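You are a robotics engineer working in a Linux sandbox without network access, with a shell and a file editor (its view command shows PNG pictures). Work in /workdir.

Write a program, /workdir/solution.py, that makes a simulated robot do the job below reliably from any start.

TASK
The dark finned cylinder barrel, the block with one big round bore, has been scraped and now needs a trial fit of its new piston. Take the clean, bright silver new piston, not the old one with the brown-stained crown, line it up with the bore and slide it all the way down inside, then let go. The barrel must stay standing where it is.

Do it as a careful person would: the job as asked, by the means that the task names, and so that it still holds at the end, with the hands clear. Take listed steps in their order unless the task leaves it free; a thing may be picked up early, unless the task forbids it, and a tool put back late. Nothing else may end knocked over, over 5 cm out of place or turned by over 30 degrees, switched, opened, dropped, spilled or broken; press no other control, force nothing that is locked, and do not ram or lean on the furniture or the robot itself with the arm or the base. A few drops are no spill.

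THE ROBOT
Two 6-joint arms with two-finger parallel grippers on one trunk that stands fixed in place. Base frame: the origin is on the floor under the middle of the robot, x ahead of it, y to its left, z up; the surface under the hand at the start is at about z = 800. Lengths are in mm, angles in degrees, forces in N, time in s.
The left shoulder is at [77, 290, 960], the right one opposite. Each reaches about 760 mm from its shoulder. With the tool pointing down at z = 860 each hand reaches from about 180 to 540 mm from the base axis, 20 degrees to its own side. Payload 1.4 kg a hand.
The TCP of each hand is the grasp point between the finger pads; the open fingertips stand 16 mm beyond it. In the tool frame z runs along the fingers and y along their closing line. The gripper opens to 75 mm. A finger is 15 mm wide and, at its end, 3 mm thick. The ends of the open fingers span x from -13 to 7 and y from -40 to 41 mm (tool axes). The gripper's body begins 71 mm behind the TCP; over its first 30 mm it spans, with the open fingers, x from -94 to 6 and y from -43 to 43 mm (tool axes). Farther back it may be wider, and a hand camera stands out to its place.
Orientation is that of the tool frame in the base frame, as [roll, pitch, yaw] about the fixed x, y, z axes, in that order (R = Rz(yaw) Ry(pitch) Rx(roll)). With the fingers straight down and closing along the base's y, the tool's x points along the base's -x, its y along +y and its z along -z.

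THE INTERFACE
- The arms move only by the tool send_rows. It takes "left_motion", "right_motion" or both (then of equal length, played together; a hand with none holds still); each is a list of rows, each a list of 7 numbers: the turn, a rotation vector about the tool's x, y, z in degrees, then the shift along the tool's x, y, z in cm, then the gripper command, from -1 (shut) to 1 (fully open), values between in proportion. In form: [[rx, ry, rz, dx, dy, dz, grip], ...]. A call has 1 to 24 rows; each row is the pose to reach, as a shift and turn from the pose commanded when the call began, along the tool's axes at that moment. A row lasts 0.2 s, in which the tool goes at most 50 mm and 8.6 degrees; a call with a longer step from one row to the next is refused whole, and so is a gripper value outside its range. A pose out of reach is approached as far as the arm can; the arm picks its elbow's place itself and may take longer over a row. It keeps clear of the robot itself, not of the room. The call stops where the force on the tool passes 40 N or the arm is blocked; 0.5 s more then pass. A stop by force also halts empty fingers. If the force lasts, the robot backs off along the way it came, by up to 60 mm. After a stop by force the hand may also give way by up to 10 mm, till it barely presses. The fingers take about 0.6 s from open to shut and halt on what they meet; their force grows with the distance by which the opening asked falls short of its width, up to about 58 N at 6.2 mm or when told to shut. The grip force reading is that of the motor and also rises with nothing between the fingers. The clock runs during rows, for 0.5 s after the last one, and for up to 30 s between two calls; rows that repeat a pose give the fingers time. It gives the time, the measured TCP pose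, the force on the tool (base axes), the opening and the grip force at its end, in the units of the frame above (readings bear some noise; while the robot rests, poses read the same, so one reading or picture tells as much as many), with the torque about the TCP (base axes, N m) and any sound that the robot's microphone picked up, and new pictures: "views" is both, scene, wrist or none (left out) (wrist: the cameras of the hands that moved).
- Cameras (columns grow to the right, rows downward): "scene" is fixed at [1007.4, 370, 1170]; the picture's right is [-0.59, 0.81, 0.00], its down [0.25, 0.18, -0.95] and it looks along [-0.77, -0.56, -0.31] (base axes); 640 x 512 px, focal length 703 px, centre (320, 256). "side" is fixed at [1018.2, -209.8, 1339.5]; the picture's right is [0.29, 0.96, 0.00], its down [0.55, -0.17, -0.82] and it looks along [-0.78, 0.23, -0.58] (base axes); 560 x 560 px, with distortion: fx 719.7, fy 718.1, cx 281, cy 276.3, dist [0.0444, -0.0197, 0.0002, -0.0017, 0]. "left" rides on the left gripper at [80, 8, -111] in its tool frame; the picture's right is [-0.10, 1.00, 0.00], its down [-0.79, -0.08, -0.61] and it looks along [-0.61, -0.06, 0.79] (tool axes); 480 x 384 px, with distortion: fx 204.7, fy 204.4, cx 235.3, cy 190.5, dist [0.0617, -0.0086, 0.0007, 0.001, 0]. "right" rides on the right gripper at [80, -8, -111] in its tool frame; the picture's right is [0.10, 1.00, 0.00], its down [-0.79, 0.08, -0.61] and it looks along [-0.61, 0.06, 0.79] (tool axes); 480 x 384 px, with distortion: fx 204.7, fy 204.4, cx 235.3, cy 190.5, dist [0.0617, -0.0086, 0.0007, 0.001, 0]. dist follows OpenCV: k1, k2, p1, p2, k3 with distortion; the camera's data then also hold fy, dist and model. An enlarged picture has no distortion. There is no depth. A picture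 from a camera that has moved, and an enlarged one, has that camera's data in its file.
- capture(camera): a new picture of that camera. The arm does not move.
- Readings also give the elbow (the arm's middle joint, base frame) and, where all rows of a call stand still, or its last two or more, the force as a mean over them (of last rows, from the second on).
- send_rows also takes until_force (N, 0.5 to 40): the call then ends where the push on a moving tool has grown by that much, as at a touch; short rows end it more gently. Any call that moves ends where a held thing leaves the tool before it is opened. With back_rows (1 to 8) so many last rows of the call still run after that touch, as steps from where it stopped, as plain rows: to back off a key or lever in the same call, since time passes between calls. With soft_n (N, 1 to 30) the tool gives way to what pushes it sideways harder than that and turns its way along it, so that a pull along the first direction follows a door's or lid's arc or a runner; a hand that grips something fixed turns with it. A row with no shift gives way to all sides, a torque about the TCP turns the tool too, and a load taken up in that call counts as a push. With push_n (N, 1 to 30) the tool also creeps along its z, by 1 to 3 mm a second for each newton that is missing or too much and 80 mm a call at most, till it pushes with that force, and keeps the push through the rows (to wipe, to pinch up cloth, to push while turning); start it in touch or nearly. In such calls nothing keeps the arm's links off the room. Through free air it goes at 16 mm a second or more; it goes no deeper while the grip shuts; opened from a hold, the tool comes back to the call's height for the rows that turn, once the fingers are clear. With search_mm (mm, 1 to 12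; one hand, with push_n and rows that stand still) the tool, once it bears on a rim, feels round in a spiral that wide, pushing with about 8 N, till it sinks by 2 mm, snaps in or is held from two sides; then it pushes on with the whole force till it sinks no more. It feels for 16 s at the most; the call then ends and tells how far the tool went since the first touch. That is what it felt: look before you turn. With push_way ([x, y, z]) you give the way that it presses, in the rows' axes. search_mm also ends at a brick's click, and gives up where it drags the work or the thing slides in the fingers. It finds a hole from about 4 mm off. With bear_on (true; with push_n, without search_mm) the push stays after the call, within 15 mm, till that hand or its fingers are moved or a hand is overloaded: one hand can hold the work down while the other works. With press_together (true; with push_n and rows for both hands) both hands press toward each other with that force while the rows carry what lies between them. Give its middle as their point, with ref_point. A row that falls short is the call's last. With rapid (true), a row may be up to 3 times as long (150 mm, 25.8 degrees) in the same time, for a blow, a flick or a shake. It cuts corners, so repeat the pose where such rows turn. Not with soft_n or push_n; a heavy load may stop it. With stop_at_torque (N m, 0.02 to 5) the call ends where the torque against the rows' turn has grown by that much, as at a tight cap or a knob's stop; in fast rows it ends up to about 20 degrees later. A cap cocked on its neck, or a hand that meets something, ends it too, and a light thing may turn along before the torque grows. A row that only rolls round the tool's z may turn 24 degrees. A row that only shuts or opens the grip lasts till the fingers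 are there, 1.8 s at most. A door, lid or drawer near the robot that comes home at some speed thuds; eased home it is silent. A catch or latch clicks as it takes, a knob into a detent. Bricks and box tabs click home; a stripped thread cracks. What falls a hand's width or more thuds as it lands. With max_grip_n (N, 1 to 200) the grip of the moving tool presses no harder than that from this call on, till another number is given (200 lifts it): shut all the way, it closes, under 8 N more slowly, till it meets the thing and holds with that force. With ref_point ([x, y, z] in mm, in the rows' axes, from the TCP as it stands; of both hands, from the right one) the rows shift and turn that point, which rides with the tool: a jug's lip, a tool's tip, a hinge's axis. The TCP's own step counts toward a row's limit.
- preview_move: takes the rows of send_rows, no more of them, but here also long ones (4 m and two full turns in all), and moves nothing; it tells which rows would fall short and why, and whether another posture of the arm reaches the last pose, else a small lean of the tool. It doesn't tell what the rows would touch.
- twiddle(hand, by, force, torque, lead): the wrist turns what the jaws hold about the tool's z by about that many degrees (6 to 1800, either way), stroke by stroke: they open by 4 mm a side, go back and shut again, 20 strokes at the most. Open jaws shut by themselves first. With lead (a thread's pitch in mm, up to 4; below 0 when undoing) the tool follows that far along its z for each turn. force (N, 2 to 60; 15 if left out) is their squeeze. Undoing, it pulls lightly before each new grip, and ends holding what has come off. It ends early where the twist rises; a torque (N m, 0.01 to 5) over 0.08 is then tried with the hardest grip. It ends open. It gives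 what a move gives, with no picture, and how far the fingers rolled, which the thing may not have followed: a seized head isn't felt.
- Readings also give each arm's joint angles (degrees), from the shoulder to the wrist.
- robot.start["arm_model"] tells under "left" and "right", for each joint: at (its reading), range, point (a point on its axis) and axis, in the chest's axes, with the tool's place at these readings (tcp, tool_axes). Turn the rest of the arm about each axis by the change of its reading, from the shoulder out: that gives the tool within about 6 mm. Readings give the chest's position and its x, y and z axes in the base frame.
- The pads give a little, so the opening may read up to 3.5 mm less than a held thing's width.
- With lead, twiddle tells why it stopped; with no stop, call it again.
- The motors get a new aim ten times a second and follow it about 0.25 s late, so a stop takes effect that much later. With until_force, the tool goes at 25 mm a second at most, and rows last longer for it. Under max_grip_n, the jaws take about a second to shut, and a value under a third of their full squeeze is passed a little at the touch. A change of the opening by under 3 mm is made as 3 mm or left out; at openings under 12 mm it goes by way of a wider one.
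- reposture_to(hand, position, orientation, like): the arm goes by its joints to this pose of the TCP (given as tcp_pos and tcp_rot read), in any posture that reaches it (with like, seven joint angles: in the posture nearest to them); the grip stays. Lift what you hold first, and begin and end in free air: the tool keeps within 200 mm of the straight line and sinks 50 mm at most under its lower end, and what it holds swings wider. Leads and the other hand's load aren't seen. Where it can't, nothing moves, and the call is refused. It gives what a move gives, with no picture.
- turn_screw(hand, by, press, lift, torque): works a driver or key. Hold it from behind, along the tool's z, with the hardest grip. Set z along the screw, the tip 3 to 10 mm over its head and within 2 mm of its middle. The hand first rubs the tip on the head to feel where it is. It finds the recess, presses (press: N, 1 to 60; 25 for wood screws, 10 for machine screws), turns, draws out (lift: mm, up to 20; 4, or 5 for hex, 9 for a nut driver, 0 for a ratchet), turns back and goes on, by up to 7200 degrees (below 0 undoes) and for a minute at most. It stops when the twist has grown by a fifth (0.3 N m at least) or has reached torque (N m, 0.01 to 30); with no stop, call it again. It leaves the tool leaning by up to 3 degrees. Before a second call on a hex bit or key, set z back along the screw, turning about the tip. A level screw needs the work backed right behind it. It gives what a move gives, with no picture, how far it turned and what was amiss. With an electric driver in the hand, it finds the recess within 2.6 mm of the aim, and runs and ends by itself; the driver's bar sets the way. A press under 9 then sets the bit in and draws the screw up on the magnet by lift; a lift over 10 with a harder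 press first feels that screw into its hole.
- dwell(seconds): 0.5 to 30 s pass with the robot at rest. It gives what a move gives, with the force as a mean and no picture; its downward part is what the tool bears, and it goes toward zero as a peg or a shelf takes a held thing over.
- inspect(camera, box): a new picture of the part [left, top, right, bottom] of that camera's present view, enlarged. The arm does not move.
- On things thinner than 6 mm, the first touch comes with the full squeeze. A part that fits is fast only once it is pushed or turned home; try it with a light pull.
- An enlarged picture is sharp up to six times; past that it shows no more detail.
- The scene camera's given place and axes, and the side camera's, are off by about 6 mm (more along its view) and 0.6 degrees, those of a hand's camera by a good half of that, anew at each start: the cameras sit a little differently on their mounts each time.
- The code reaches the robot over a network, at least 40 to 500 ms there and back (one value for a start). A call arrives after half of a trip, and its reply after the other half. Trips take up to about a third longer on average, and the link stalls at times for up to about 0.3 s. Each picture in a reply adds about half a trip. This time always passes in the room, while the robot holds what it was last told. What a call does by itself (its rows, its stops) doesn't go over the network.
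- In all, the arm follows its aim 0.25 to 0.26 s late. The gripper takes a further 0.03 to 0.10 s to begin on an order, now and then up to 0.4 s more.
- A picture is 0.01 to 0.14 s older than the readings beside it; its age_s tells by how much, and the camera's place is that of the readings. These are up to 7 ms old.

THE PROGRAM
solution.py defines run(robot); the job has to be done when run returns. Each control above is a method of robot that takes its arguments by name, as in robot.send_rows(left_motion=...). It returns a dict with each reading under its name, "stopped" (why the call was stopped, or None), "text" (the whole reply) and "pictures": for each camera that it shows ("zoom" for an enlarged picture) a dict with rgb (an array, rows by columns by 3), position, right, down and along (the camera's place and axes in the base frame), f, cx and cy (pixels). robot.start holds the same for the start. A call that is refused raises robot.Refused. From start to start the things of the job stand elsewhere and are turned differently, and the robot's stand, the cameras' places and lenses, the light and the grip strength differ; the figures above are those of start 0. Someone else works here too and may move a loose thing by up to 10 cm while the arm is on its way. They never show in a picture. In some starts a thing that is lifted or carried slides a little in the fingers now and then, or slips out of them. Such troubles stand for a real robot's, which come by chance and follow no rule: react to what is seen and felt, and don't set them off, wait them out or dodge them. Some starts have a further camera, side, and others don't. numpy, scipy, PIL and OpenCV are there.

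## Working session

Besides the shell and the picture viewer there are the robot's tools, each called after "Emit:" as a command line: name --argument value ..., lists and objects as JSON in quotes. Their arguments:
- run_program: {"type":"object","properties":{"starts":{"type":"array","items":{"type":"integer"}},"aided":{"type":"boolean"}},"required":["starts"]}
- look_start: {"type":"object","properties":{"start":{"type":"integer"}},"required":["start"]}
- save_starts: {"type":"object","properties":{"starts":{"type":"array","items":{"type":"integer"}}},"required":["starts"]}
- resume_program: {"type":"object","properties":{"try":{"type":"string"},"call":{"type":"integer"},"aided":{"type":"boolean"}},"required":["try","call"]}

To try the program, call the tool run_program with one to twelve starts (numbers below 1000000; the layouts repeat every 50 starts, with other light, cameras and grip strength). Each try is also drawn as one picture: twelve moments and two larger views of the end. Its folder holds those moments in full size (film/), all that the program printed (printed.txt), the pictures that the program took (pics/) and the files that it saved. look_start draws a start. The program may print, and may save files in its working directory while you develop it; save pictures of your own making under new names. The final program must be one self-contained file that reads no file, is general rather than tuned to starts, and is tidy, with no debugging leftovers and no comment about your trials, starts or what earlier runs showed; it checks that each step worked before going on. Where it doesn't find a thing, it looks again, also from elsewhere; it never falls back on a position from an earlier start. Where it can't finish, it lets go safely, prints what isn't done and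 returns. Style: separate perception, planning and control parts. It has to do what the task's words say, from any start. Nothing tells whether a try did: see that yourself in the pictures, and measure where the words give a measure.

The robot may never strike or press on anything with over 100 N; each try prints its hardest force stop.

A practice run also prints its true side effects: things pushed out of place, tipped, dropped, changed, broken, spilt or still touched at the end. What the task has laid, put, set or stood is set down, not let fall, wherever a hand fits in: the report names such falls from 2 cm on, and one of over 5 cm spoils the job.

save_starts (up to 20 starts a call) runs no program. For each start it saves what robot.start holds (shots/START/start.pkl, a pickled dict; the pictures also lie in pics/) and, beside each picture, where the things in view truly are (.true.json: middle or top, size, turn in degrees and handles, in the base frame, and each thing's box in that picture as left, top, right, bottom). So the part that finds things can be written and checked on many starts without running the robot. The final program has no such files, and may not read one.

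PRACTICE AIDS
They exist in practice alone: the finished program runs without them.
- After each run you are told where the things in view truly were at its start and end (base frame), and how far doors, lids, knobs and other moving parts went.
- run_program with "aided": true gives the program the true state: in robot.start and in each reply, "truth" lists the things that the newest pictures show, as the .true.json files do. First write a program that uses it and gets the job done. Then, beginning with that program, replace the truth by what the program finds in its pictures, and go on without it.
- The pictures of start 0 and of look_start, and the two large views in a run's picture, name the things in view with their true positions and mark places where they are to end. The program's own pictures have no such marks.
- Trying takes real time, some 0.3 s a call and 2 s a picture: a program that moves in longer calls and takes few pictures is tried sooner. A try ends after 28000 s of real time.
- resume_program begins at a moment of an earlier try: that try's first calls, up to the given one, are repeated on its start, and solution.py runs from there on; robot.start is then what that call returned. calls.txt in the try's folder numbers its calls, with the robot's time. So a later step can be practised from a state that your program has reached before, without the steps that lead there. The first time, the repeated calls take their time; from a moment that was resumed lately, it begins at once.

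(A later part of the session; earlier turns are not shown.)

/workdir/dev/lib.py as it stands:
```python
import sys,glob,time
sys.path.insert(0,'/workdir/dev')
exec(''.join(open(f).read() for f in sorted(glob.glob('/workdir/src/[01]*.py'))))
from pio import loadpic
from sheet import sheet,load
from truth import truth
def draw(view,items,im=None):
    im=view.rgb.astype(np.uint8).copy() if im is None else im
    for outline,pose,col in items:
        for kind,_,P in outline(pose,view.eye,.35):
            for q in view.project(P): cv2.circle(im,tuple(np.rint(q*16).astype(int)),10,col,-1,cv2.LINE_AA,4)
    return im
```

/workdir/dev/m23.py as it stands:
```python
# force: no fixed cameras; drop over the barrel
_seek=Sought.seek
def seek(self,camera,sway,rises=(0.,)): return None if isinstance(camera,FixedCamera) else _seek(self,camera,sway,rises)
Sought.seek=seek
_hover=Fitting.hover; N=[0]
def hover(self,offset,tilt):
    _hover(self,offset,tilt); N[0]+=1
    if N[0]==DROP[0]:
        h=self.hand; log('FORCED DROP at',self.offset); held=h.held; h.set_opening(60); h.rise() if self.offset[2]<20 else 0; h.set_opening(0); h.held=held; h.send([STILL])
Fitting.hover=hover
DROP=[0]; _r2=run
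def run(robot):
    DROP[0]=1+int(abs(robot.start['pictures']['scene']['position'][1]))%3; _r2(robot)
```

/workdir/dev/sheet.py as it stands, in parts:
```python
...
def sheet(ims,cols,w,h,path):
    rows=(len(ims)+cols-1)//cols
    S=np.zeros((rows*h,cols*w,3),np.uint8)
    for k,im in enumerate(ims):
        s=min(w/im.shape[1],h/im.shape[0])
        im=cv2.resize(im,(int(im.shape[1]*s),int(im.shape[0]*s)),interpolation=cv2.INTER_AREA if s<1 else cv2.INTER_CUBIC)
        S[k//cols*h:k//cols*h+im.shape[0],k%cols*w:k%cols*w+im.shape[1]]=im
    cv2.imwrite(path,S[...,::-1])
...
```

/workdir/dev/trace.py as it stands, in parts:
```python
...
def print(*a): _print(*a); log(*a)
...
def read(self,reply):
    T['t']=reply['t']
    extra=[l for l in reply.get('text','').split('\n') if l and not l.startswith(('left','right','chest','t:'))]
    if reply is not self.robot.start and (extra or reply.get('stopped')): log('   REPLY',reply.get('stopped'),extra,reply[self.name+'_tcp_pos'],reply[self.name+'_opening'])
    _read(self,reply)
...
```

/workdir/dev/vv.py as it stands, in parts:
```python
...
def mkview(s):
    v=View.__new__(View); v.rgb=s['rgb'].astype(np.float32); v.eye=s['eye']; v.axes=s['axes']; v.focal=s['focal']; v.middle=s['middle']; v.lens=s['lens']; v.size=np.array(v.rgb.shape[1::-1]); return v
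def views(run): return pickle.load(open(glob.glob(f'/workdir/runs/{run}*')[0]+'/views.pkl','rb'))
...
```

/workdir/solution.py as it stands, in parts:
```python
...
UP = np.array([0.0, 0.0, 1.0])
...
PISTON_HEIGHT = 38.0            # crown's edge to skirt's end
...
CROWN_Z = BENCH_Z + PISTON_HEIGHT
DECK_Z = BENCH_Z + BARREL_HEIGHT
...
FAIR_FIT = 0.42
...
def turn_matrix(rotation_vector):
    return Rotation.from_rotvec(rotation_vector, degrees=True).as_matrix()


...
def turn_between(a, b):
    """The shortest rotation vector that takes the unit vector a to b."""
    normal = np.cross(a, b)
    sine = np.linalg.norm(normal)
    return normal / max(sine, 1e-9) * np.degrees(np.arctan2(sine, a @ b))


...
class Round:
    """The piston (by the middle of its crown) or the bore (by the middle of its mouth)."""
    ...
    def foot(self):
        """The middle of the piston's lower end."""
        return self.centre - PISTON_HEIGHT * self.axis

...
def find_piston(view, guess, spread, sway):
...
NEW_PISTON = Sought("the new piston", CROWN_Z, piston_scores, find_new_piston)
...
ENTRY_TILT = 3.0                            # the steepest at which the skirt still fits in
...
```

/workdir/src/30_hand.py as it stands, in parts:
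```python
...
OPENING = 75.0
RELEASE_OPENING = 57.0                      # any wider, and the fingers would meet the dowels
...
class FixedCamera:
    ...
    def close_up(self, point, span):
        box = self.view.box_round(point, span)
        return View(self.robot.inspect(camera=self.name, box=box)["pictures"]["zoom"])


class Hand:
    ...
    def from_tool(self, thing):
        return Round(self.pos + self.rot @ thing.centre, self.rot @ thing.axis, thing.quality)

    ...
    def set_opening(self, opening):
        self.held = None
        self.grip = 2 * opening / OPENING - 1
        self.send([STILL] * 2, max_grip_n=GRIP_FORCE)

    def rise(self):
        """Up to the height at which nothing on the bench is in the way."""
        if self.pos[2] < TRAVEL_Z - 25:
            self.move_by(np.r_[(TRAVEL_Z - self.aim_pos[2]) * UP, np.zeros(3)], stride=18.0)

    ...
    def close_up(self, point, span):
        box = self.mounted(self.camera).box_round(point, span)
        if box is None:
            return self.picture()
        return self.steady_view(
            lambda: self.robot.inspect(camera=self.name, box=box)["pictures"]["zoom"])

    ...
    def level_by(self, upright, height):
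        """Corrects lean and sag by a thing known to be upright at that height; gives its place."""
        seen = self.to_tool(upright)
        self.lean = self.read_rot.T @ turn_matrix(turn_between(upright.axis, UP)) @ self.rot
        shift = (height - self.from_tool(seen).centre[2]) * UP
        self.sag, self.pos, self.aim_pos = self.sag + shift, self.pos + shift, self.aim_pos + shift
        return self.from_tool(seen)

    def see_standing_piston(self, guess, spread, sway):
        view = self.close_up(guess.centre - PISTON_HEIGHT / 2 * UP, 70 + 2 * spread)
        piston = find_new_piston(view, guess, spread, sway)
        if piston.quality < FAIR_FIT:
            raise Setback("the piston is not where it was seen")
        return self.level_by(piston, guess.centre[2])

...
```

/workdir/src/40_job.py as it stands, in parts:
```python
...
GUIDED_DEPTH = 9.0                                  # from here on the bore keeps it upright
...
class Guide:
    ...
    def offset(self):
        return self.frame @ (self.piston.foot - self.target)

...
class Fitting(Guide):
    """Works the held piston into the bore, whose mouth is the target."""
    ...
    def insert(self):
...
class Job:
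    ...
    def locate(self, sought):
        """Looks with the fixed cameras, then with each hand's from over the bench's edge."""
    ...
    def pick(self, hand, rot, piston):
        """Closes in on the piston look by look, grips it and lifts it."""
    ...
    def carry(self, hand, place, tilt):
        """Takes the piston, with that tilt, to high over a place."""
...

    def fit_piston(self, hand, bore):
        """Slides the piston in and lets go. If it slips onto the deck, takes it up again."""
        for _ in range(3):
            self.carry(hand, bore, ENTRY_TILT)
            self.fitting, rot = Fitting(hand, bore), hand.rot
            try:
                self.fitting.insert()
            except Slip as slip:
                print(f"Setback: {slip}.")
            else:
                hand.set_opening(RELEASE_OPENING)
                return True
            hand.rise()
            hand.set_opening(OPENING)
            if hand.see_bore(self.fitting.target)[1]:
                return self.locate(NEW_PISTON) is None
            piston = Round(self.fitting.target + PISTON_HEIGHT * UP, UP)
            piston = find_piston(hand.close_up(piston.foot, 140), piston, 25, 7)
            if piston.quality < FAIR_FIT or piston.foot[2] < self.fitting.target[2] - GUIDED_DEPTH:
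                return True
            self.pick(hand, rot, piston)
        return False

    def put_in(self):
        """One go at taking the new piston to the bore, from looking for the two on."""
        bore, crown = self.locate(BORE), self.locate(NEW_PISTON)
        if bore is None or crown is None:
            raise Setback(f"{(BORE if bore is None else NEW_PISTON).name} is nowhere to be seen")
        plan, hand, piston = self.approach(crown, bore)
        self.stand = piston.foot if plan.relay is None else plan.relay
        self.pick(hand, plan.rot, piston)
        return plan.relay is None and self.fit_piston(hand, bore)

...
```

Emit:
run_program --starts '[47,49,0,5,9,12]'

```text
start 47: the program crashed; ended at 68 s after 32 calls; force stops 0; side effects: none; picture: runs/051_start47/film.png
truly, at the start (base frame, mm): new piston middle [555.0, 70.0, 820.0], turned -168.0 degrees; dowel pin middle [483.0, 261.0, 888.0], turned -118.0 degrees; dowel pin middle [501.0, 191.0, 888.0], turned -118.0 degrees; cylinder barrel middle [500.0, 220.0, 844.0], turned -118.0 degrees; air filter box middle [684.0, 388.0, 843.0], turned -90.0 degrees; pressure plate middle [634.0, 495.0, 812.0], turned -90.0 degrees; large spanner middle [600.0, 575.0, 804.0], turned 144.0 degrees
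truly, at the end (base frame, mm): new piston middle [498.0, 227.0, 903.0], turned -176.0 degrees; dowel pin middle [483.0, 261.0, 888.0], turned -118.0 degrees; dowel pin middle [501.0, 191.0, 888.0], turned -118.0 degrees; cylinder barrel middle [500.0, 220.0, 844.0], turned -118.0 degrees; air filter box middle [684.0, 388.0, 843.0], turned -90.0 degrees; pressure plate middle [634.0, 495.0, 812.0], turned -90.0 degrees; large spanner middle [600.0, 575.0, 804.0], turned 144.0 degrees; bottle cap middle [847.0, 88.0, 843.0], turned 149.0 degrees; petrol bottle middle [782.0, -21.0, 843.0], turned 149.0 degrees; pliers middle [870.0, 270.0, 808.0], turned 38.0 degrees; pipe-handled hammer middle [796.0, 455.0, 813.0], turned -96.0 degrees; tommy bar middle [667.0, 602.0, 804.0], turned -71.0 degrees; deep socket middle [708.0, 594.0, 811.0], turned -100.0 degrees
Traceback (most recent call last):
  File "solution.py", line 1324, in run
    DROP[0]=1+int(abs(robot.start['pictures']['scene']['position'][1]))%3; _r2(robot)
                                                                           ~~~^^^^^^^
  File "solution.py", line 1310, in run
    try: _run(robot)
         ~~~~^^^^^^^
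  File "solution.py", line 1238, in run
    if job.works(job.put_in):
       ~~~~~~~~~^^^^^^^^^^^^
  File "solution.py", line 1226, in works
    return step(*arguments)
  File "solution.py", line 1199, in put_in
    return plan.relay is None and self.fit_piston(hand, bore)
                                  ~~~~~~~~~~~~~~~^^^^^^^^^^^^
  File "solution.py", line 1174, in fit_piston
    self.fitting.insert()
    ~~~~~~~~~~~~~~~~~~~^^
  File "solution.py", line 1056, in insert
    if self.line_up() and self.enter() and self.slide():
       ~~~~~~~~~~~~^^
  File "solution.py", line 1020, in line_up
    self.hover(LANDING + gap * UP, ENTRY_TILT)
    ~~~~~~~~~~^^^^^^^^^^^^^^^^^^^^^^^^^^^^^^^^
  File "solution.py", line 1320, in hover
    h=self.hand; log('FORCED DROP at',self.offset); held=h.held; h.set_opening(60); h.rise() if self.offset[2]<20 else 0; h.set_opening(0); h.held=held; h.send([STILL])
                                                                                                ^^^^^^^^^^^
  File "solution.py", line 962, in offset
    return self.frame @ (self.piston.foot - self.target)
                         ^^^^^^^^^^^
  File "solution.py", line 958, in piston
    return self.hand.from_tool(self.hand.held)
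           ~~~~~~~~~~~~~~~~~~~^^^^^^^^^^^^^^^^
  File "solution.py", line 774, in from_tool
    return Round(self.pos + self.rot @ thing.centre, self.rot @ thing.axis, thing.quality)
                                       ^^^^^^^^^^^^
AttributeError: 'NoneType' object has no attribute 'centre'

start 49: the program crashed; ended at 72 s after 30 calls; force stops 0; side effects: none; picture: runs/051_start49/film.png
truly, at the start (base frame, mm): new piston middle [491.0, -167.0, 820.0], turned 158.0 degrees; dowel pin middle [482.0, 33.0, 888.0], turned 162.0 degrees; cylinder barrel middle [510.0, 39.0, 844.0], turned 162.0 degrees; dowel pin middle [548.0, 63.0, 888.0], turned 162.0 degrees
truly, at the end (base frame, mm): new piston middle [518.0, 53.0, 903.0], turned 170.0 degrees; dowel pin middle [482.0, 33.0, 888.0], turned 162.0 degrees; dowel pin middle [548.0, 63.0, 888.0], turned 162.0 degrees; cylinder barrel middle [510.0, 39.0, 844.0], turned 162.0 degrees; air filter box middle [684.0, 288.0, 843.0], turned -90.0 degrees; petrol bottle middle [782.0, -121.0, 843.0], turned 149.0 degrees; bottle cap middle [847.0, -12.0, 843.0], turned 149.0 degrees; pliers middle [870.0, 170.0, 808.0], turned 38.0 degrees; pressure plate middle [634.0, 395.0, 812.0], turned -90.0 degrees; large spanner middle [600.0, 475.0, 804.0], turned 144.0 degrees; medium spanner middle [592.0, 547.0, 803.0], turned 136.0 degrees; engine bracket middle [605.0, 498.0, 802.0], turned 144.0 degrees
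Traceback (most recent call last):
  File "solution.py", line 1324, in run
    DROP[0]=1+int(abs(robot.start['pictures']['scene']['position'][1]))%3; _r2(robot)
                                                                           ~~~^^^^^^^
  File "solution.py", line 1310, in run
    try: _run(robot)
         ~~~~^^^^^^^
  File "solution.py", line 1238, in run
    if job.works(job.put_in):
       ~~~~~~~~~^^^^^^^^^^^^
  File "solution.py", line 1226, in works
    return step(*arguments)
  File "solution.py", line 1199, in put_in
    return plan.relay is None and self.fit_piston(hand, bore)
                                  ~~~~~~~~~~~~~~~^^^^^^^^^^^^
  File "solution.py", line 1174, in fit_piston
    self.fitting.insert()
    ~~~~~~~~~~~~~~~~~~~^^
  File "solution.py", line 1056, in insert
    if self.line_up() and self.enter() and self.slide():
       ~~~~~~~~~~~~^^
  File "solution.py", line 1020, in line_up
    self.hover(LANDING + gap * UP, ENTRY_TILT)
    ~~~~~~~~~~^^^^^^^^^^^^^^^^^^^^^^^^^^^^^^^^
  File "solution.py", line 1320, in hover
    h=self.hand; log('FORCED DROP at',self.offset); held=h.held; h.set_opening(60); h.rise() if self.offset[2]<20 else 0; h.set_opening(0); h.held=held; h.send([STILL])
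                                                                                                ^^^^^^^^^^^
  File "solution.py", line 962, in offset
    return self.frame @ (self.piston.foot - self.target)
                         ^^^^^^^^^^^
  File "solution.py", line 958, in piston
    return self.hand.from_tool(self.hand.held)
           ~~~~~~~~~~~~~~~~~~~^^^^^^^^^^^^^^^^
  File "solution.py", line 774, in from_tool
    return Round(self.pos + self.rot @ thing.centre, self.rot @ thing.axis, thing.quality)
                                       ^^^^^^^^^^^^
AttributeError: 'NoneType' object has no attribute 'centre'

start 0: the program crashed; ended at 65 s after 32 calls; force stops 0; side effects: none; picture: runs/051_start0/film.png
truly, at the start (base frame, mm): new piston middle [606.0, -123.0, 820.0], turned 175.0 degrees; dowel pin middle [505.0, 16.0, 888.0], turned 174.0 degrees; cylinder barrel middle [531.0, 28.0, 844.0], turned 174.0 degrees; dowel pin middle [563.0, 58.0, 888.0], turned 174.0 degrees; air filter box middle [684.0, 338.0, 843.0], turned -90.0 degrees
truly, at the end (base frame, mm): new piston middle [536.0, 42.0, 904.0], turned -172.0 degrees; cylinder bore top [534.0, 37.0, 800.0], turned -156.0 degrees; dowel pin middle [505.0, 16.0, 888.0], turned 174.0 degrees; dowel pin middle [563.0, 58.0, 888.0], turned 174.0 degrees; cylinder barrel middle [531.0, 28.0, 844.0], turned 174.0 degrees; petrol bottle middle [782.0, -71.0, 843.0], turned 149.0 degrees; bottle cap middle [847.0, 38.0, 843.0], turned 149.0 degrees; air filter box middle [684.0, 338.0, 843.0], turned -90.0 degrees; pliers middle [870.0, 220.0, 808.0], turned 38.0 degrees; large spanner middle [600.0, 525.0, 804.0], turned 144.0 degrees; engine bracket middle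 [605.0, 548.0, 802.0], turned 144.0 degrees; pressure plate middle [634.0, 445.0, 812.0], turned -90.0 degrees; medium spanner middle [592.0, 597.0, 803.0], turned 136.0 degrees
Traceback (most recent call last):
  File "solution.py", line 1324, in run
    DROP[0]=1+int(abs(robot.start['pictures']['scene']['position'][1]))%3; _r2(robot)
                                                                           ~~~^^^^^^^
  File "solution.py", line 1310, in run
    try: _run(robot)
         ~~~~^^^^^^^
  File "solution.py", line 1238, in run
    if job.works(job.put_in):
       ~~~~~~~~~^^^^^^^^^^^^
  File "solution.py", line 1226, in works
    return step(*arguments)
  File "solution.py", line 1199, in put_in
    return plan.relay is None and self.fit_piston(hand, bore)
                                  ~~~~~~~~~~~~~~~^^^^^^^^^^^^
  File "solution.py", line 1174, in fit_piston
    self.fitting.insert()
    ~~~~~~~~~~~~~~~~~~~^^
  File "solution.py", line 1056, in insert
    if self.line_up() and self.enter() and self.slide():
       ~~~~~~~~~~~~^^
  File "solution.py", line 1020, in line_up
    self.hover(LANDING + gap * UP, ENTRY_TILT)
    ~~~~~~~~~~^^^^^^^^^^^^^^^^^^^^^^^^^^^^^^^^
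  File "solution.py", line 1320, in hover
    h=self.hand; log('FORCED DROP at',self.offset); held=h.held; h.set_opening(60); h.rise() if self.offset[2]<20 else 0; h.set_opening(0); h.held=held; h.send([STILL])
                                                                                                ^^^^^^^^^^^
  File "solution.py", line 962, in offset
    return self.frame @ (self.piston.foot - self.target)
                         ^^^^^^^^^^^
  File "solution.py", line 958, in piston
    return self.hand.from_tool(self.hand.held)
           ~~~~~~~~~~~~~~~~~~~^^^^^^^^^^^^^^^^
  File "solution.py", line 774, in from_tool
    return Round(self.pos + self.rot @ thing.centre, self.rot @ thing.axis, thing.quality)
                                       ^^^^^^^^^^^^
AttributeError: 'NoneType' object has no attribute 'centre'

start 5: the program crashed; ended at 121 s after 46 calls; force stops 0; side effects: none; picture: runs/051_start5/film.png
truly, at the start (base frame, mm): new piston middle [716.0, -42.0, 820.0], turned -90.0 degrees; cylinder bore top [528.0, 100.0, 800.0], turned 92.0 degrees; dowel pin middle [519.0, 135.0, 888.0], turned 62.0 degrees; dowel pin middle [537.0, 65.0, 888.0], turned 62.0 degrees; cylinder barrel middle [520.0, 106.0, 844.0], turned 62.0 degrees
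truly, at the end (base frame, mm): new piston middle [533.0, 103.0, 903.0], turned -66.0 degrees; cylinder bore top [528.0, 100.0, 800.0], turned 92.0 degrees; dowel pin middle [537.0, 65.0, 888.0], turned 62.0 degrees; dowel pin middle [519.0, 135.0, 888.0], turned 62.0 degrees; cylinder barrel middle [520.0, 106.0, 844.0], turned 62.0 degrees; air filter box middle [784.0, 338.0, 843.0], turned -90.0 degrees; petrol bottle middle [882.0, -71.0, 843.0], turned 149.0 degrees; pressure plate middle [734.0, 445.0, 812.0], turned -90.0 degrees; bottle cap middle [947.0, 38.0, 843.0], turned 149.0 degrees
Setback: the piston is not where it was seen.
Traceback (most recent call last):
  File "solution.py", line 1324, in run
    DROP[0]=1+int(abs(robot.start['pictures']['scene']['position'][1]))%3; _r2(robot)
                                                                           ~~~^^^^^^^
  File "solution.py", line 1310, in run
    try: _run(robot)
         ~~~~^^^^^^^
  File "solution.py", line 1238, in run
    if job.works(job.put_in):
       ~~~~~~~~~^^^^^^^^^^^^
  File "solution.py", line 1226, in works
    return step(*arguments)
  File "solution.py", line 1199, in put_in
    return plan.relay is None and self.fit_piston(hand, bore)
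                                  ~~~~~~~~~~~~~~~^^^^^^^^^^^^
  File "solution.py", line 1174, in fit_piston
    self.fitting.insert()
    ~~~~~~~~~~~~~~~~~~~^^
  File "solution.py", line 1056, in insert
    if self.line_up() and self.enter() and self.slide():
       ~~~~~~~~~~~~^^
  File "solution.py", line 1020, in line_up
    self.hover(LANDING + gap * UP, ENTRY_TILT)
    ~~~~~~~~~~^^^^^^^^^^^^^^^^^^^^^^^^^^^^^^^^
  File "solution.py", line 1320, in hover
    h=self.hand; log('FORCED DROP at',self.offset); held=h.held; h.set_opening(60); h.rise() if self.offset[2]<20 else 0; h.set_opening(0); h.held=held; h.send([STILL])
                                                                                                ^^^^^^^^^^^
  File "solution.py", line 962, in offset
    return self.frame @ (self.piston.foot - self.target)
                         ^^^^^^^^^^^
  File "solution.py", line 958, in piston
    return self.hand.from_tool(self.hand.held)
           ~~~~~~~~~~~~~~~~~~~^^^^^^^^^^^^^^^^
  File "solution.py", line 774, in from_tool
    return Round(self.pos + self.rot @ thing.centre, self.rot @ thing.axis, thing.quality)
                                       ^^^^^^^^^^^^
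AttributeError: 'NoneType' object has no attribute 'centre'

start 9: the program crashed; ended at 88 s after 34 calls; force stops 0; side effects: none; picture: runs/051_start9/film.png
truly, at the start (base frame, mm): new piston middle [535.0, -186.0, 820.0], turned 133.0 degrees; cylinder bore top [560.0, 136.0, 800.0], turned 108.0 degrees; dowel pin middle [542.0, 167.0, 888.0], turned 78.0 degrees; cylinder barrel middle [551.0, 140.0, 844.0], turned 78.0 degrees; dowel pin middle [578.0, 105.0, 888.0], turned 78.0 degrees
truly, at the end (base frame, mm): new piston middle [565.0, 134.0, 904.0], turned 165.0 degrees; cylinder bore top [560.0, 136.0, 800.0], turned 108.0 degrees; dowel pin middle [542.0, 167.0, 888.0], turned 78.0 degrees; dowel pin middle [578.0, 105.0, 888.0], turned 78.0 degrees; cylinder barrel middle [551.0, 140.0, 844.0], turned 78.0 degrees; air filter box middle [734.0, 338.0, 843.0], turned -90.0 degrees; pressure plate middle [684.0, 445.0, 812.0], turned -90.0 degrees; petrol bottle middle [832.0, -71.0, 843.0], turned 149.0 degrees; bottle cap middle [897.0, 38.0, 843.0], turned 149.0 degrees; pliers middle [920.0, 220.0, 808.0], turned 38.0 degrees; large spanner middle [650.0, 525.0, 804.0], turned 144.0 degrees; case bolt middle [762.0, 493.0, 804.0], turned -161.0 degrees; pipe-handled hammer middle [846.0, 405.0, 813.0], turned -96.0 degrees
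Traceback (most recent call last):
  File "solution.py", line 1324, in run
    DROP[0]=1+int(abs(robot.start['pictures']['scene']['position'][1]))%3; _r2(robot)
                                                                           ~~~^^^^^^^
  File "solution.py", line 1310, in run
    try: _run(robot)
         ~~~~^^^^^^^
  File "solution.py", line 1238, in run
    if job.works(job.put_in):
       ~~~~~~~~~^^^^^^^^^^^^
  File "solution.py", line 1226, in works
    return step(*arguments)
  File "solution.py", line 1199, in put_in
    return plan.relay is None and self.fit_piston(hand, bore)
                                  ~~~~~~~~~~~~~~~^^^^^^^^^^^^
  File "solution.py", line 1174, in fit_piston
    self.fitting.insert()
    ~~~~~~~~~~~~~~~~~~~^^
  File "solution.py", line 1056, in insert
    if self.line_up() and self.enter() and self.slide():
       ~~~~~~~~~~~~^^
  File "solution.py", line 1020, in line_up
    self.hover(LANDING + gap * UP, ENTRY_TILT)
    ~~~~~~~~~~^^^^^^^^^^^^^^^^^^^^^^^^^^^^^^^^
  File "solution.py", line 1320, in hover
    h=self.hand; log('FORCED DROP at',self.offset); held=h.held; h.set_opening(60); h.rise() if self.offset[2]<20 else 0; h.set_opening(0); h.held=held; h.send([STILL])
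                                                                                                ^^^^^^^^^^^
  File "solution.py", line 962, in offset
    return self.frame @ (self.piston.foot - self.target)
                         ^^^^^^^^^^^
  File "solution.py", line 958, in piston
    return self.hand.from_tool(self.hand.held)
           ~~~~~~~~~~~~~~~~~~~^^^^^^^^^^^^^^^^
  File "solution.py", line 774, in from_tool
    return Round(self.pos + self.rot @ thing.centre, self.rot @ thing.axis, thing.quality)
                                       ^^^^^^^^^^^^
AttributeError: 'NoneType' object has no attribute 'centre'

start 12: the program crashed; ended at 85 s after 53 calls; force stops 0; side effects: new piston is still touched; picture: runs/051_start12/film.png
truly, at the start (base frame, mm): new piston middle [593.0, -129.0, 820.0], turned -5.0 degrees; dowel pin middle [542.0, 99.0, 888.0], turned -41.0 degrees; cylinder barrel middle [586.0, 106.0, 844.0], turned -41.0 degrees; dowel pin middle [614.0, 101.0, 888.0], turned -41.0 degrees
truly, at the end (base frame, mm): new piston middle [581.0, 105.0, 904.0], turned 7.0 degrees; dowel pin middle [542.0, 99.0, 888.0], turned -41.0 degrees; dowel pin middle [614.0, 101.0, 888.0], turned -41.0 degrees; cylinder barrel middle [586.0, 106.0, 844.0], turned -41.0 degrees; air filter box middle [734.0, 338.0, 843.0], turned -90.0 degrees; petrol bottle middle [832.0, -71.0, 843.0], turned 149.0 degrees; bottle cap middle [897.0, 38.0, 843.0], turned 149.0 degrees; pliers middle [920.0, 220.0, 808.0], turned 38.0 degrees; pressure plate middle [684.0, 445.0, 812.0], turned -90.0 degrees
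Traceback (most recent call last):
  File "solution.py", line 1324, in run
    DROP[0]=1+int(abs(robot.start['pictures']['scene']['position'][1]))%3; _r2(robot)
                                                                           ~~~^^^^^^^
  File "solution.py", line 1310, in run
    try: _run(robot)
         ~~~~^^^^^^^
  File "solution.py", line 1238, in run
    if job.works(job.put_in):
       ~~~~~~~~~^^^^^^^^^^^^
  File "solution.py", line 1226, in works
    return step(*arguments)
  File "solution.py", line 1199, in put_in
    return plan.relay is None and self.fit_piston(hand, bore)
                                  ~~~~~~~~~~~~~~~^^^^^^^^^^^^
  File "solution.py", line 1174, in fit_piston
    self.fitting.insert()
    ~~~~~~~~~~~~~~~~~~~^^
  File "solution.py", line 1056, in insert
    if self.line_up() and self.enter() and self.slide():
       ~~~~~~~~~~~~^^
  File "solution.py", line 1020, in line_up
    self.hover(LANDING + gap * UP, ENTRY_TILT)
    ~~~~~~~~~~^^^^^^^^^^^^^^^^^^^^^^^^^^^^^^^^
  File "solution.py", line 1320, in hover
    h=self.hand; log('FORCED DROP at',self.offset); held=h.held; h.set_opening(60); h.rise() if self.offset[2]<20 else 0; h.set_opening(0); h.held=held; h.send([STILL])
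                                                                                                ^^^^^^^^^^^
  File "solution.py", line 962, in offset
    return self.frame @ (self.piston.foot - self.target)
                         ^^^^^^^^^^^
  File "solution.py", line 958, in piston
    return self.hand.from_tool(self.hand.held)
           ~~~~~~~~~~~~~~~~~~~^^^^^^^^^^^^^^^^
  File "solution.py", line 774, in from_tool
    return Round(self.pos + self.rot @ thing.centre, self.rot @ thing.axis, thing.quality)
                                       ^^^^^^^^^^^^
AttributeError: 'NoneType' object has no attribute 'centre'
```

```bash
cd /workdir && for n in 47 49 0 5 9 12; do echo "== $n"; grep -E "LOCATED|DROP|Setback" runs/051_start$n/log.txt | cut -c1-120; done; ls runs/051_start0/film; python - <<'EOF'
from PIL import Image
ims=[Image.open(f'runs/051_start{n}/film.png').crop((640,600,1280,1000)) for n in (47,49,0,5,9,12)]
W=Image.new('RGB',(1920,800))
for k,i in enumerate(ims): W.paste(i,(k%3*640,k//3*400))
W.save('dev/s.png')
EOF
```

```text
== 47
[8] LOCATED the barrel's bore [494.89 230.5  888.  ]
[13] LOCATED the new piston [554.92  75.89 838.  ]
[66] FORCED DROP at [-2.1  -0.62  9.16]
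== 49
[6] LOCATED the barrel's bore [528.58  63.33 888.  ]
[12] LOCATED the new piston [ 512.6  -151.79  838.  ]
[70] FORCED DROP at [-3.88 -0.89 17.04]
== 0
[6] LOCATED the barrel's bore [536.36  40.3  888.  ]
[11] LOCATED the new piston [ 612.59 -115.08  838.  ]
[64] FORCED DROP at [-4.01  0.27 17.26]
== 5
[7] LOCATED the barrel's bore [532.66 103.08 888.  ]
[12] LOCATED the new piston [722.14 -36.28 838.  ]
[38] Setback: the piston is not where it was seen.
[52] LOCATED the barrel's bore [532.61 103.1  888.  ]
[58] LOCATED the new piston [760.31 -93.47 838.  ]
[119] FORCED DROP at [-3.66 -0.93  7.83]
== 9
[6] LOCATED the barrel's bore [568.19 147.04 888.  ]
[12] LOCATED the new piston [ 556.07 -172.59  838.  ]
[86] FORCED DROP at [-4.76 -0.6   8.51]
== 12
[6] LOCATED the barrel's bore [577.31  95.72 888.  ]
[11] LOCATED the new piston [ 594.48 -133.26  838.  ]
[83] FORCED DROP at [-4.23 -0.3   8.2 ]
00_0s.png
01_6s.png
02_18s.png
03_18s.png
04_27s.png
05_32s.png
06_39s.png
07_47s.png
08_54s.png
09_54s.png
10_60s.png
11_65s.png
```

View /workdir/dev/s.png

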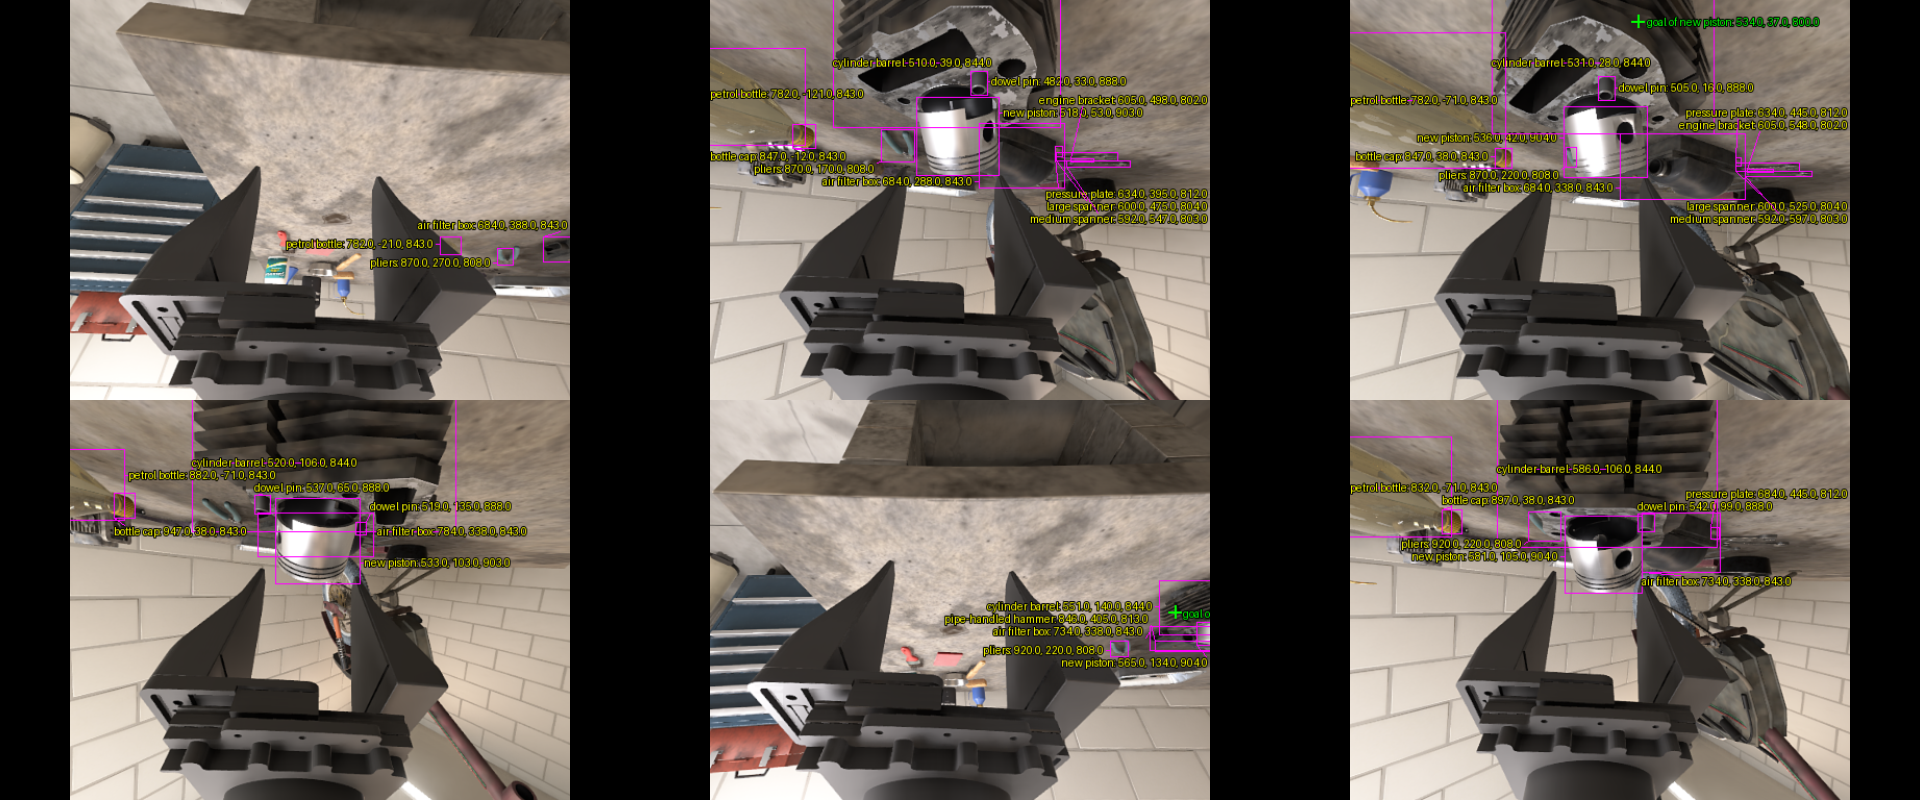

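```bash
cd /workdir && python - <<'EOF'
p='src/30_hand.py'; s=open(p).read()
s=s.replace('''    def see_standing_piston(self, guess, spread, sway):
''','''    def see_standing_piston(self, guess, spread, sway):
        """On the bench it is upright and serves to level the hand; on the barrel it may lean."""
''').replace("return self.level_by(piston, guess.centre[2])","return self.level_by(piston, CROWN_Z) if guess.centre[2] < DECK_Z else piston")
open(p,'w').write(s)
p='src/40_job.py'; s=open(p).read()
old=s[s.index('    def fit_piston'):s.index('    def put_in')]
s=s.replace(old,'''    def fit_piston(self, hand, bore):
        """Slides the piston in and lets go. If it slips onto the barrel, takes it up again."""
        for _ in range(3):
            self.carry(hand, bore, ENTRY_TILT)
            self.fitting, grip = Fitting(hand, bore), hand.held
            try:
                self.fitting.insert()
                hand.set_opening(RELEASE_OPENING)
                return True
            except Slip as slip:
                print(f"Setback: {slip}.")
            hand.rise()
            hand.set_opening(OPENING)
            piston = Round(self.fitting.target + PISTON_HEIGHT * UP, UP)
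            piston = find_piston(hand.close_up(piston.foot, 140), piston, 20, 20)
            if piston.quality < FAIR_FIT or piston.foot[2] < DECK_Z - GUIDED_DEPTH:
                return self.locate(NEW_PISTON) is None
            turn = turn_between(hand.from_tool(grip).axis, piston.axis)
            self.pick(hand, turn_matrix(turn) @ hand.rot, piston)
        return False

''')
open(p,'w').write(s)
p='dev/m23.py'; s=open(p).read()
s=s.replace("h.rise() if self.offset[2]<20 else 0; h.set_opening(0)","h.rise(); h.set_opening(0)").replace("Sought.seek=seek","")
open(p,'w').write(s)
EOF
cat src/*.py dev/trace.py dev/m23.py > solution.py
```

```text
(no output)
```

Emit:
run_program --starts '[47,49,5,2]'

```text
start 47: the program ran to its end; ended at 133 s after 65 calls; force stops 0; side effects: none; picture: runs/052_start47/film.png
truly, at the start (base frame, mm): new piston middle [555.0, 70.0, 820.0], turned -168.0 degrees; dowel pin middle [483.0, 261.0, 888.0], turned -118.0 degrees; dowel pin middle [501.0, 191.0, 888.0], turned -118.0 degrees; cylinder barrel middle [500.0, 220.0, 844.0], turned -118.0 degrees; air filter box middle [684.0, 388.0, 843.0], turned -90.0 degrees; pressure plate middle [634.0, 495.0, 812.0], turned -90.0 degrees; large spanner middle [600.0, 575.0, 804.0], turned 144.0 degrees
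truly, at the end (base frame, mm): new piston middle [492.0, 226.0, 820.0], turned -179.0 degrees; dowel pin middle [483.0, 261.0, 888.0], turned -118.0 degrees; cylinder barrel middle [500.0, 220.0, 844.0], turned -118.0 degrees; dowel pin middle [501.0, 191.0, 888.0], turned -118.0 degrees; large spanner middle [600.0, 575.0, 804.0], turned 144.0 degrees; pressure plate middle [634.0, 495.0, 812.0], turned -90.0 degrees; engine bracket middle [605.0, 598.0, 802.0], turned 144.0 degrees
Setback: the piston has slipped out of the fingers.
Done: the new piston is down in the bore, and the hands are clear.

start 49: the program ran to its end; ended at 586 s after 210 calls; force stops 0; side effects: none; picture: runs/052_start49/film.png
truly, at the start (base frame, mm): new piston middle [491.0, -167.0, 820.0], turned 158.0 degrees; dowel pin middle [482.0, 33.0, 888.0], turned 162.0 degrees; cylinder barrel middle [510.0, 39.0, 844.0], turned 162.0 degrees; dowel pin middle [548.0, 63.0, 888.0], turned 162.0 degrees
truly, at the end (base frame, mm): new piston middle [519.0, 51.0, 903.0], turned 164.0 degrees; cylinder bore top [515.0, 48.0, 800.0], turned -168.0 degrees; large spanner middle [600.0, 475.0, 804.0], turned 144.0 degrees; medium spanner middle [592.0, 547.0, 803.0], turned 136.0 degrees; engine bracket middle [605.0, 498.0, 802.0], turned 144.0 degrees; pressure plate middle [634.0, 395.0, 812.0], turned -90.0 degrees
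Setback: the piston has slipped out of the fingers.
Not done: the new piston has not been seen to go all the way down the bore.

start 5: the program ran to its end; ended at 633 s after 224 calls; force stops 0; side effects: none; picture: runs/052_start5/film.png
truly, at the start (base frame, mm): new piston middle [716.0, -42.0, 820.0], turned -90.0 degrees; cylinder bore top [528.0, 100.0, 800.0], turned 92.0 degrees; dowel pin middle [519.0, 135.0, 888.0], turned 62.0 degrees; dowel pin middle [537.0, 65.0, 888.0], turned 62.0 degrees; cylinder barrel middle [520.0, 106.0, 844.0], turned 62.0 degrees
truly, at the end (base frame, mm): new piston middle [522.0, 101.0, 904.0], turned -81.0 degrees; cylinder bore top [527.0, 99.0, 800.0], turned 90.0 degrees; dowel pin middle [520.0, 134.0, 888.0], turned 60.0 degrees
Setback: the piston has slipped out of the fingers.
Not done: the new piston has not been seen to go all the way down the bore.

start 2: the program ran to its end; ended at 492 s after 190 calls; force stops 0; side effects: none; picture: runs/052_start2/film.png
truly, at the start (base frame, mm): new piston middle [427.0, 57.0, 820.0], turned -120.0 degrees; dowel pin middle [494.0, 156.0, 888.0], turned -157.0 degrees; dowel pin middle [524.0, 220.0, 888.0], turned -157.0 degrees; cylinder barrel middle [511.0, 178.0, 844.0], turned -157.0 degrees; air filter box middle [684.0, 388.0, 843.0], turned -90.0 degrees
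truly, at the end (base frame, mm): new piston middle [514.0, 188.0, 903.0], turned -103.0 degrees; cylinder bore top [509.0, 188.0, 800.0], turned -127.0 degrees; dowel pin middle [524.0, 220.0, 888.0], turned -157.0 degrees; dowel pin middle [494.0, 156.0, 888.0], turned -157.0 degrees; cylinder barrel middle [511.0, 178.0, 844.0], turned -157.0 degrees; large spanner middle [600.0, 575.0, 804.0], turned 144.0 degrees; pressure plate middle [634.0, 495.0, 812.0], turned -90.0 degrees
Setback: the piston has slipped out of the fingers.
Not done: the new piston has not been seen to go all the way down the bore.
```

```bash
cd /workdir && for n in 47 49 5 2; do echo "== $n"; grep -A14 "DROP" runs/052_start$n/log.txt | cut -c1-150; done; cat > dev/t20.py <<'EOF'
exec(open('/workdir/dev/vv.py').read().split("if __name__")[0])
ims=[]
for n in (47,49,5,2):
    s=[s for s in views(f'052_start{n}/') if s['tag']=='piston' and s['sway']==20][0]; v=mkview(s)
    g=Round(*s['guess']); ims.append(draw(v,[(piston_outline,Round(*s['piston']),(255,0,0))])); ims.append(v.rgb.astype(np.uint8))
sheet(ims,4,480,384,'/workdir/dev/s.png')
EOF
python dev/t20.py
```

```text
== 47
[49] FORCED DROP at [-2.42  0.09  9.07]
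[50] opening 60 -> 60.5 at [493.6  227.6  936.48]
[56] opening 0 -> 0.0 at [495.8  227.3  979.28]
[56] Setback: the piston has slipped out of the fingers.
[58] opening 75.0 -> 74.9 at [496.1  227.5  979.68]
[58]   piston#13 [506.2 224.4 920.7] [21.4 -5.8] q0.68 moved [11.4 -3.  -5.5] clean True 2.0s
[66]   piston#14 [503.9 222.1 923.2] [21.8 -5.2] q0.70 moved [-2.3 -2.4  2.5] clean True 0.2s
[69]   piston#15 [504.2 223.1 923.9] [21.7 -5.1] q0.72 moved [0.3 1.  0.7] clean True 0.2s
[71]   piston#16 [504.7 224.7 923.6] [21.6 -5.1] q0.72 moved [ 0.5  1.7 -0.3] clean True 0.2s
[74] opening 0 -> 49.5 at [506.5  223.   924.08]
[77]   piston#17 [475.7 228.  971.9] [28.3 -8.8] q0.64 moved [ 0.3 -2.7 -1.1] clean True 0.5s
[77]   held [ 0.6 -0.1  1.7] [-45.9  -1.7] q0.64 open 49.5
[84]   piston#18 [488.6 224.3 977.3] [ 4.5 -0.7] q0.68 moved [ 0.1 -0.2 -0.3] clean True 0.2s
[84]   held [ 0.7 -0.3  1.9] [-46.   -1.6] q0.68 open 49.5
[84]   bore#19 [496.3 226.7 887.1] [-0.1 -0.1] q0.82 moved [ 5.4  2.  -0.9] 0.0s
== 49
[56] FORCED DROP at [-2.85 -0.49 19.66]
[57] opening 60 -> 60.3 at [516.9   37.9  944.59]
[62] opening 0 -> 0.0 at [518.2   38.8  982.79]
[63] Setback: the piston has slipped out of the fingers.
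[65] opening 75.0 -> 75.0 at [518.    39.   982.69]
[65]   piston#12 [524.9  44.4 919.6] [2.5 2.3] q0.26 moved [ 4.5  3.7 -6.4] clean True 2.1s
[65]   piston#13 [464.7  61.8 843.7] [0.2 0.2] q0.27 moved [ 9.7 -0.7  5.7] clean True 1.7s
[65]   piston#14 [447.6  63.1 854.9] [ 2.6 -0.2] q0.24 moved [17.6 -1.9 16.9] clean True 1.7s
[65]   piston#15 [503.9  42.7 875.8] [ 2.4 -0.4] q0.24 moved [43.9  0.2 37.8] clean True 1.9s
[65]   piston#16 [504.1  65.3 853.4] [-0.8  1.1] q0.23 moved [ 9.1 -4.7 15.4] clean True 2.0s
[65]   piston#17 [716.1   1.1 850.3] [ 0.9 -1.9] q0.13 moved [-16.4  23.6  12.3] clean True 1.6s
[65]   piston#18 [771.6 -73.2 830.2] [1.  0.6] q0.14 moved [11.6 -5.7 -7.8] clean True 1.6s
[65]   piston#19 [701.9  54.9 830.9] [0.3 1.6] q0.15 moved [ 6.9 -7.6 -7.1] clean True 1.7s
[65]   piston#20 [718.3  -3.9 847.7] [ 0.8 -0.7] q0.13 moved [ 3.3 -3.9  9.7] clean True 1.7s
[100]   piston#21 [ 845.7 -399.9  847.2] [-5.8  0.4] q0.20 moved [ 65.7 -57.4 -20.8] clean True 1.7s
== 5
[66] FORCED DROP at [-1.96 -0.49 11.47]
[68] opening 60 -> 59.9 at [524.9   95.   936.67]
[72] opening 0 -> 0.0 at [526.1   95.9  974.97]
[73] Setback: the piston has slipped out of the fingers.
[75] opening 75.0 -> 75.0 at [527.    96.3  976.87]
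[75]   piston#16 [534.7  79.7 954. ] [5.4 1.9] q0.30 moved [  4.5 -20.3  28. ] clean True 1.6s
[75]   piston#17 [459.7 175.5 838.5] [-0.4 -0.1] q0.22 moved [-0.3  3.   0.5] clean True 1.6s
[75]   piston#18 [484.1 150.5 840.6] [ 1.4 -1.7] q0.25 moved [ 9.1 -7.   2.6] clean False 1.7s
[75]   piston#19 [453.3 129.6 838.7] [ 0.5 -0.6] q0.25 moved [-1.7  2.1  0.7] clean True 1.9s
[75]   piston#20 [412.9 174.2 846.8] [1.1 1.4] q0.20 moved [-2.1  6.7  8.8] clean True 1.6s
[75]   piston#21 [538.4 121.9 833.8] [0.3 0.6] q0.23 moved [ -4.1 -13.1  -4.2] clean True 1.7s
[75]   piston#22 [ 388.8 -147.8  860.7] [-4.7 -0.9] q0.11 moved [-3.7 -5.3 22.7] clean True 1.9s
[75]   piston#23 [386.6 -59.7 836.8] [-1.2 -0.2] q0.10 moved [-5.9 30.3 -1.2] clean True 1.8s
[75]   piston#24 [549.8 158.5 855.7] [2.4 3.1] q0.29 moved [ -7.7 -36.5  17.7] clean True 1.7s
[108]   piston#25 [678.3  41.5 791.5] [  1.1 -11.1] q0.19 moved [ 20.8 -11.  -16.5] clean True 1.6s
== 2
[46] FORCED DROP at [-3.46 -0.51 16.26]
[48] opening 60 -> 59.7 at [508.   187.7  942.28]
[53] opening 0 -> 0.0 at [510.   187.2  978.68]
[54] Setback: the piston has slipped out of the fingers.
[55] opening 75.0 -> 74.9 at [510.   187.1  978.88]
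[55]   piston#11 [510.6 188.  901.6] [-10.5   4. ] q0.30 moved [ -0.7   0.7 -24.4] clean True 1.6s
[55]   piston#12 [324.1 251.4 822. ] [0.5 4.1] q0.26 moved [-40.9  13.9 -16. ] clean True 1.7s
[55]   piston#13 [338. 270. 848.] [ 2.4 -0.2] q0.30 moved [ 8.  -7.5 10. ] clean True 1.8s
[55]   piston#14 [363.5 215.7 844.2] [0.8 1.8] q0.26 moved [ 33.5 -21.8   6.2] clean True 1.8s
[55]   piston#15 [330.1 273.6 844.8] [ 1.7 -0.7] q0.31 moved [-4.9 13.6  6.8] clean True 2.0s
[71]   piston#16 [543.2 185.7 885.2] [-9.4  0.3] q0.27 moved [-19.3  -1.8  17.2] clean True 1.7s
[71]   piston#17 [753.8 207.8 817.1] [12.6  2.8] q0.16 moved [-53.7  -2.2   9.1] clean True 1.5s
[71]   piston#18 [585.7 181.9 890.7] [ 7.1 -5.7] q0.19 moved [-36.8  -5.6  22.7] clean True 1.7s
[71]   piston#19 [668.3 204.7 824.7] [-4.2  0.8] q0.16 moved [-34.2  -0.3  16.7] clean True 1.6s
[92]   piston#20 [539.8 193.6 871.2] [-2.2 -2.1] q0.26 moved [-7.7 -6.4  3.2] clean True 1.7sTraceback (most recent call last):
  File "/workdir/dev/t20.py", line 4, in <module>
    s=[s for s in views(f'052_start{n}/') if s['tag']=='piston' and s['sway']==20][0]; v=mkview(s)
                  ~~~~~^^^^^^^^^^^^^^^^^^
  File "<string>", line 6, in views
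NotADirectoryError: [Errno 20] Not a directory: '/workdir/runs/052_start47/log.txt/views.pkl'
```

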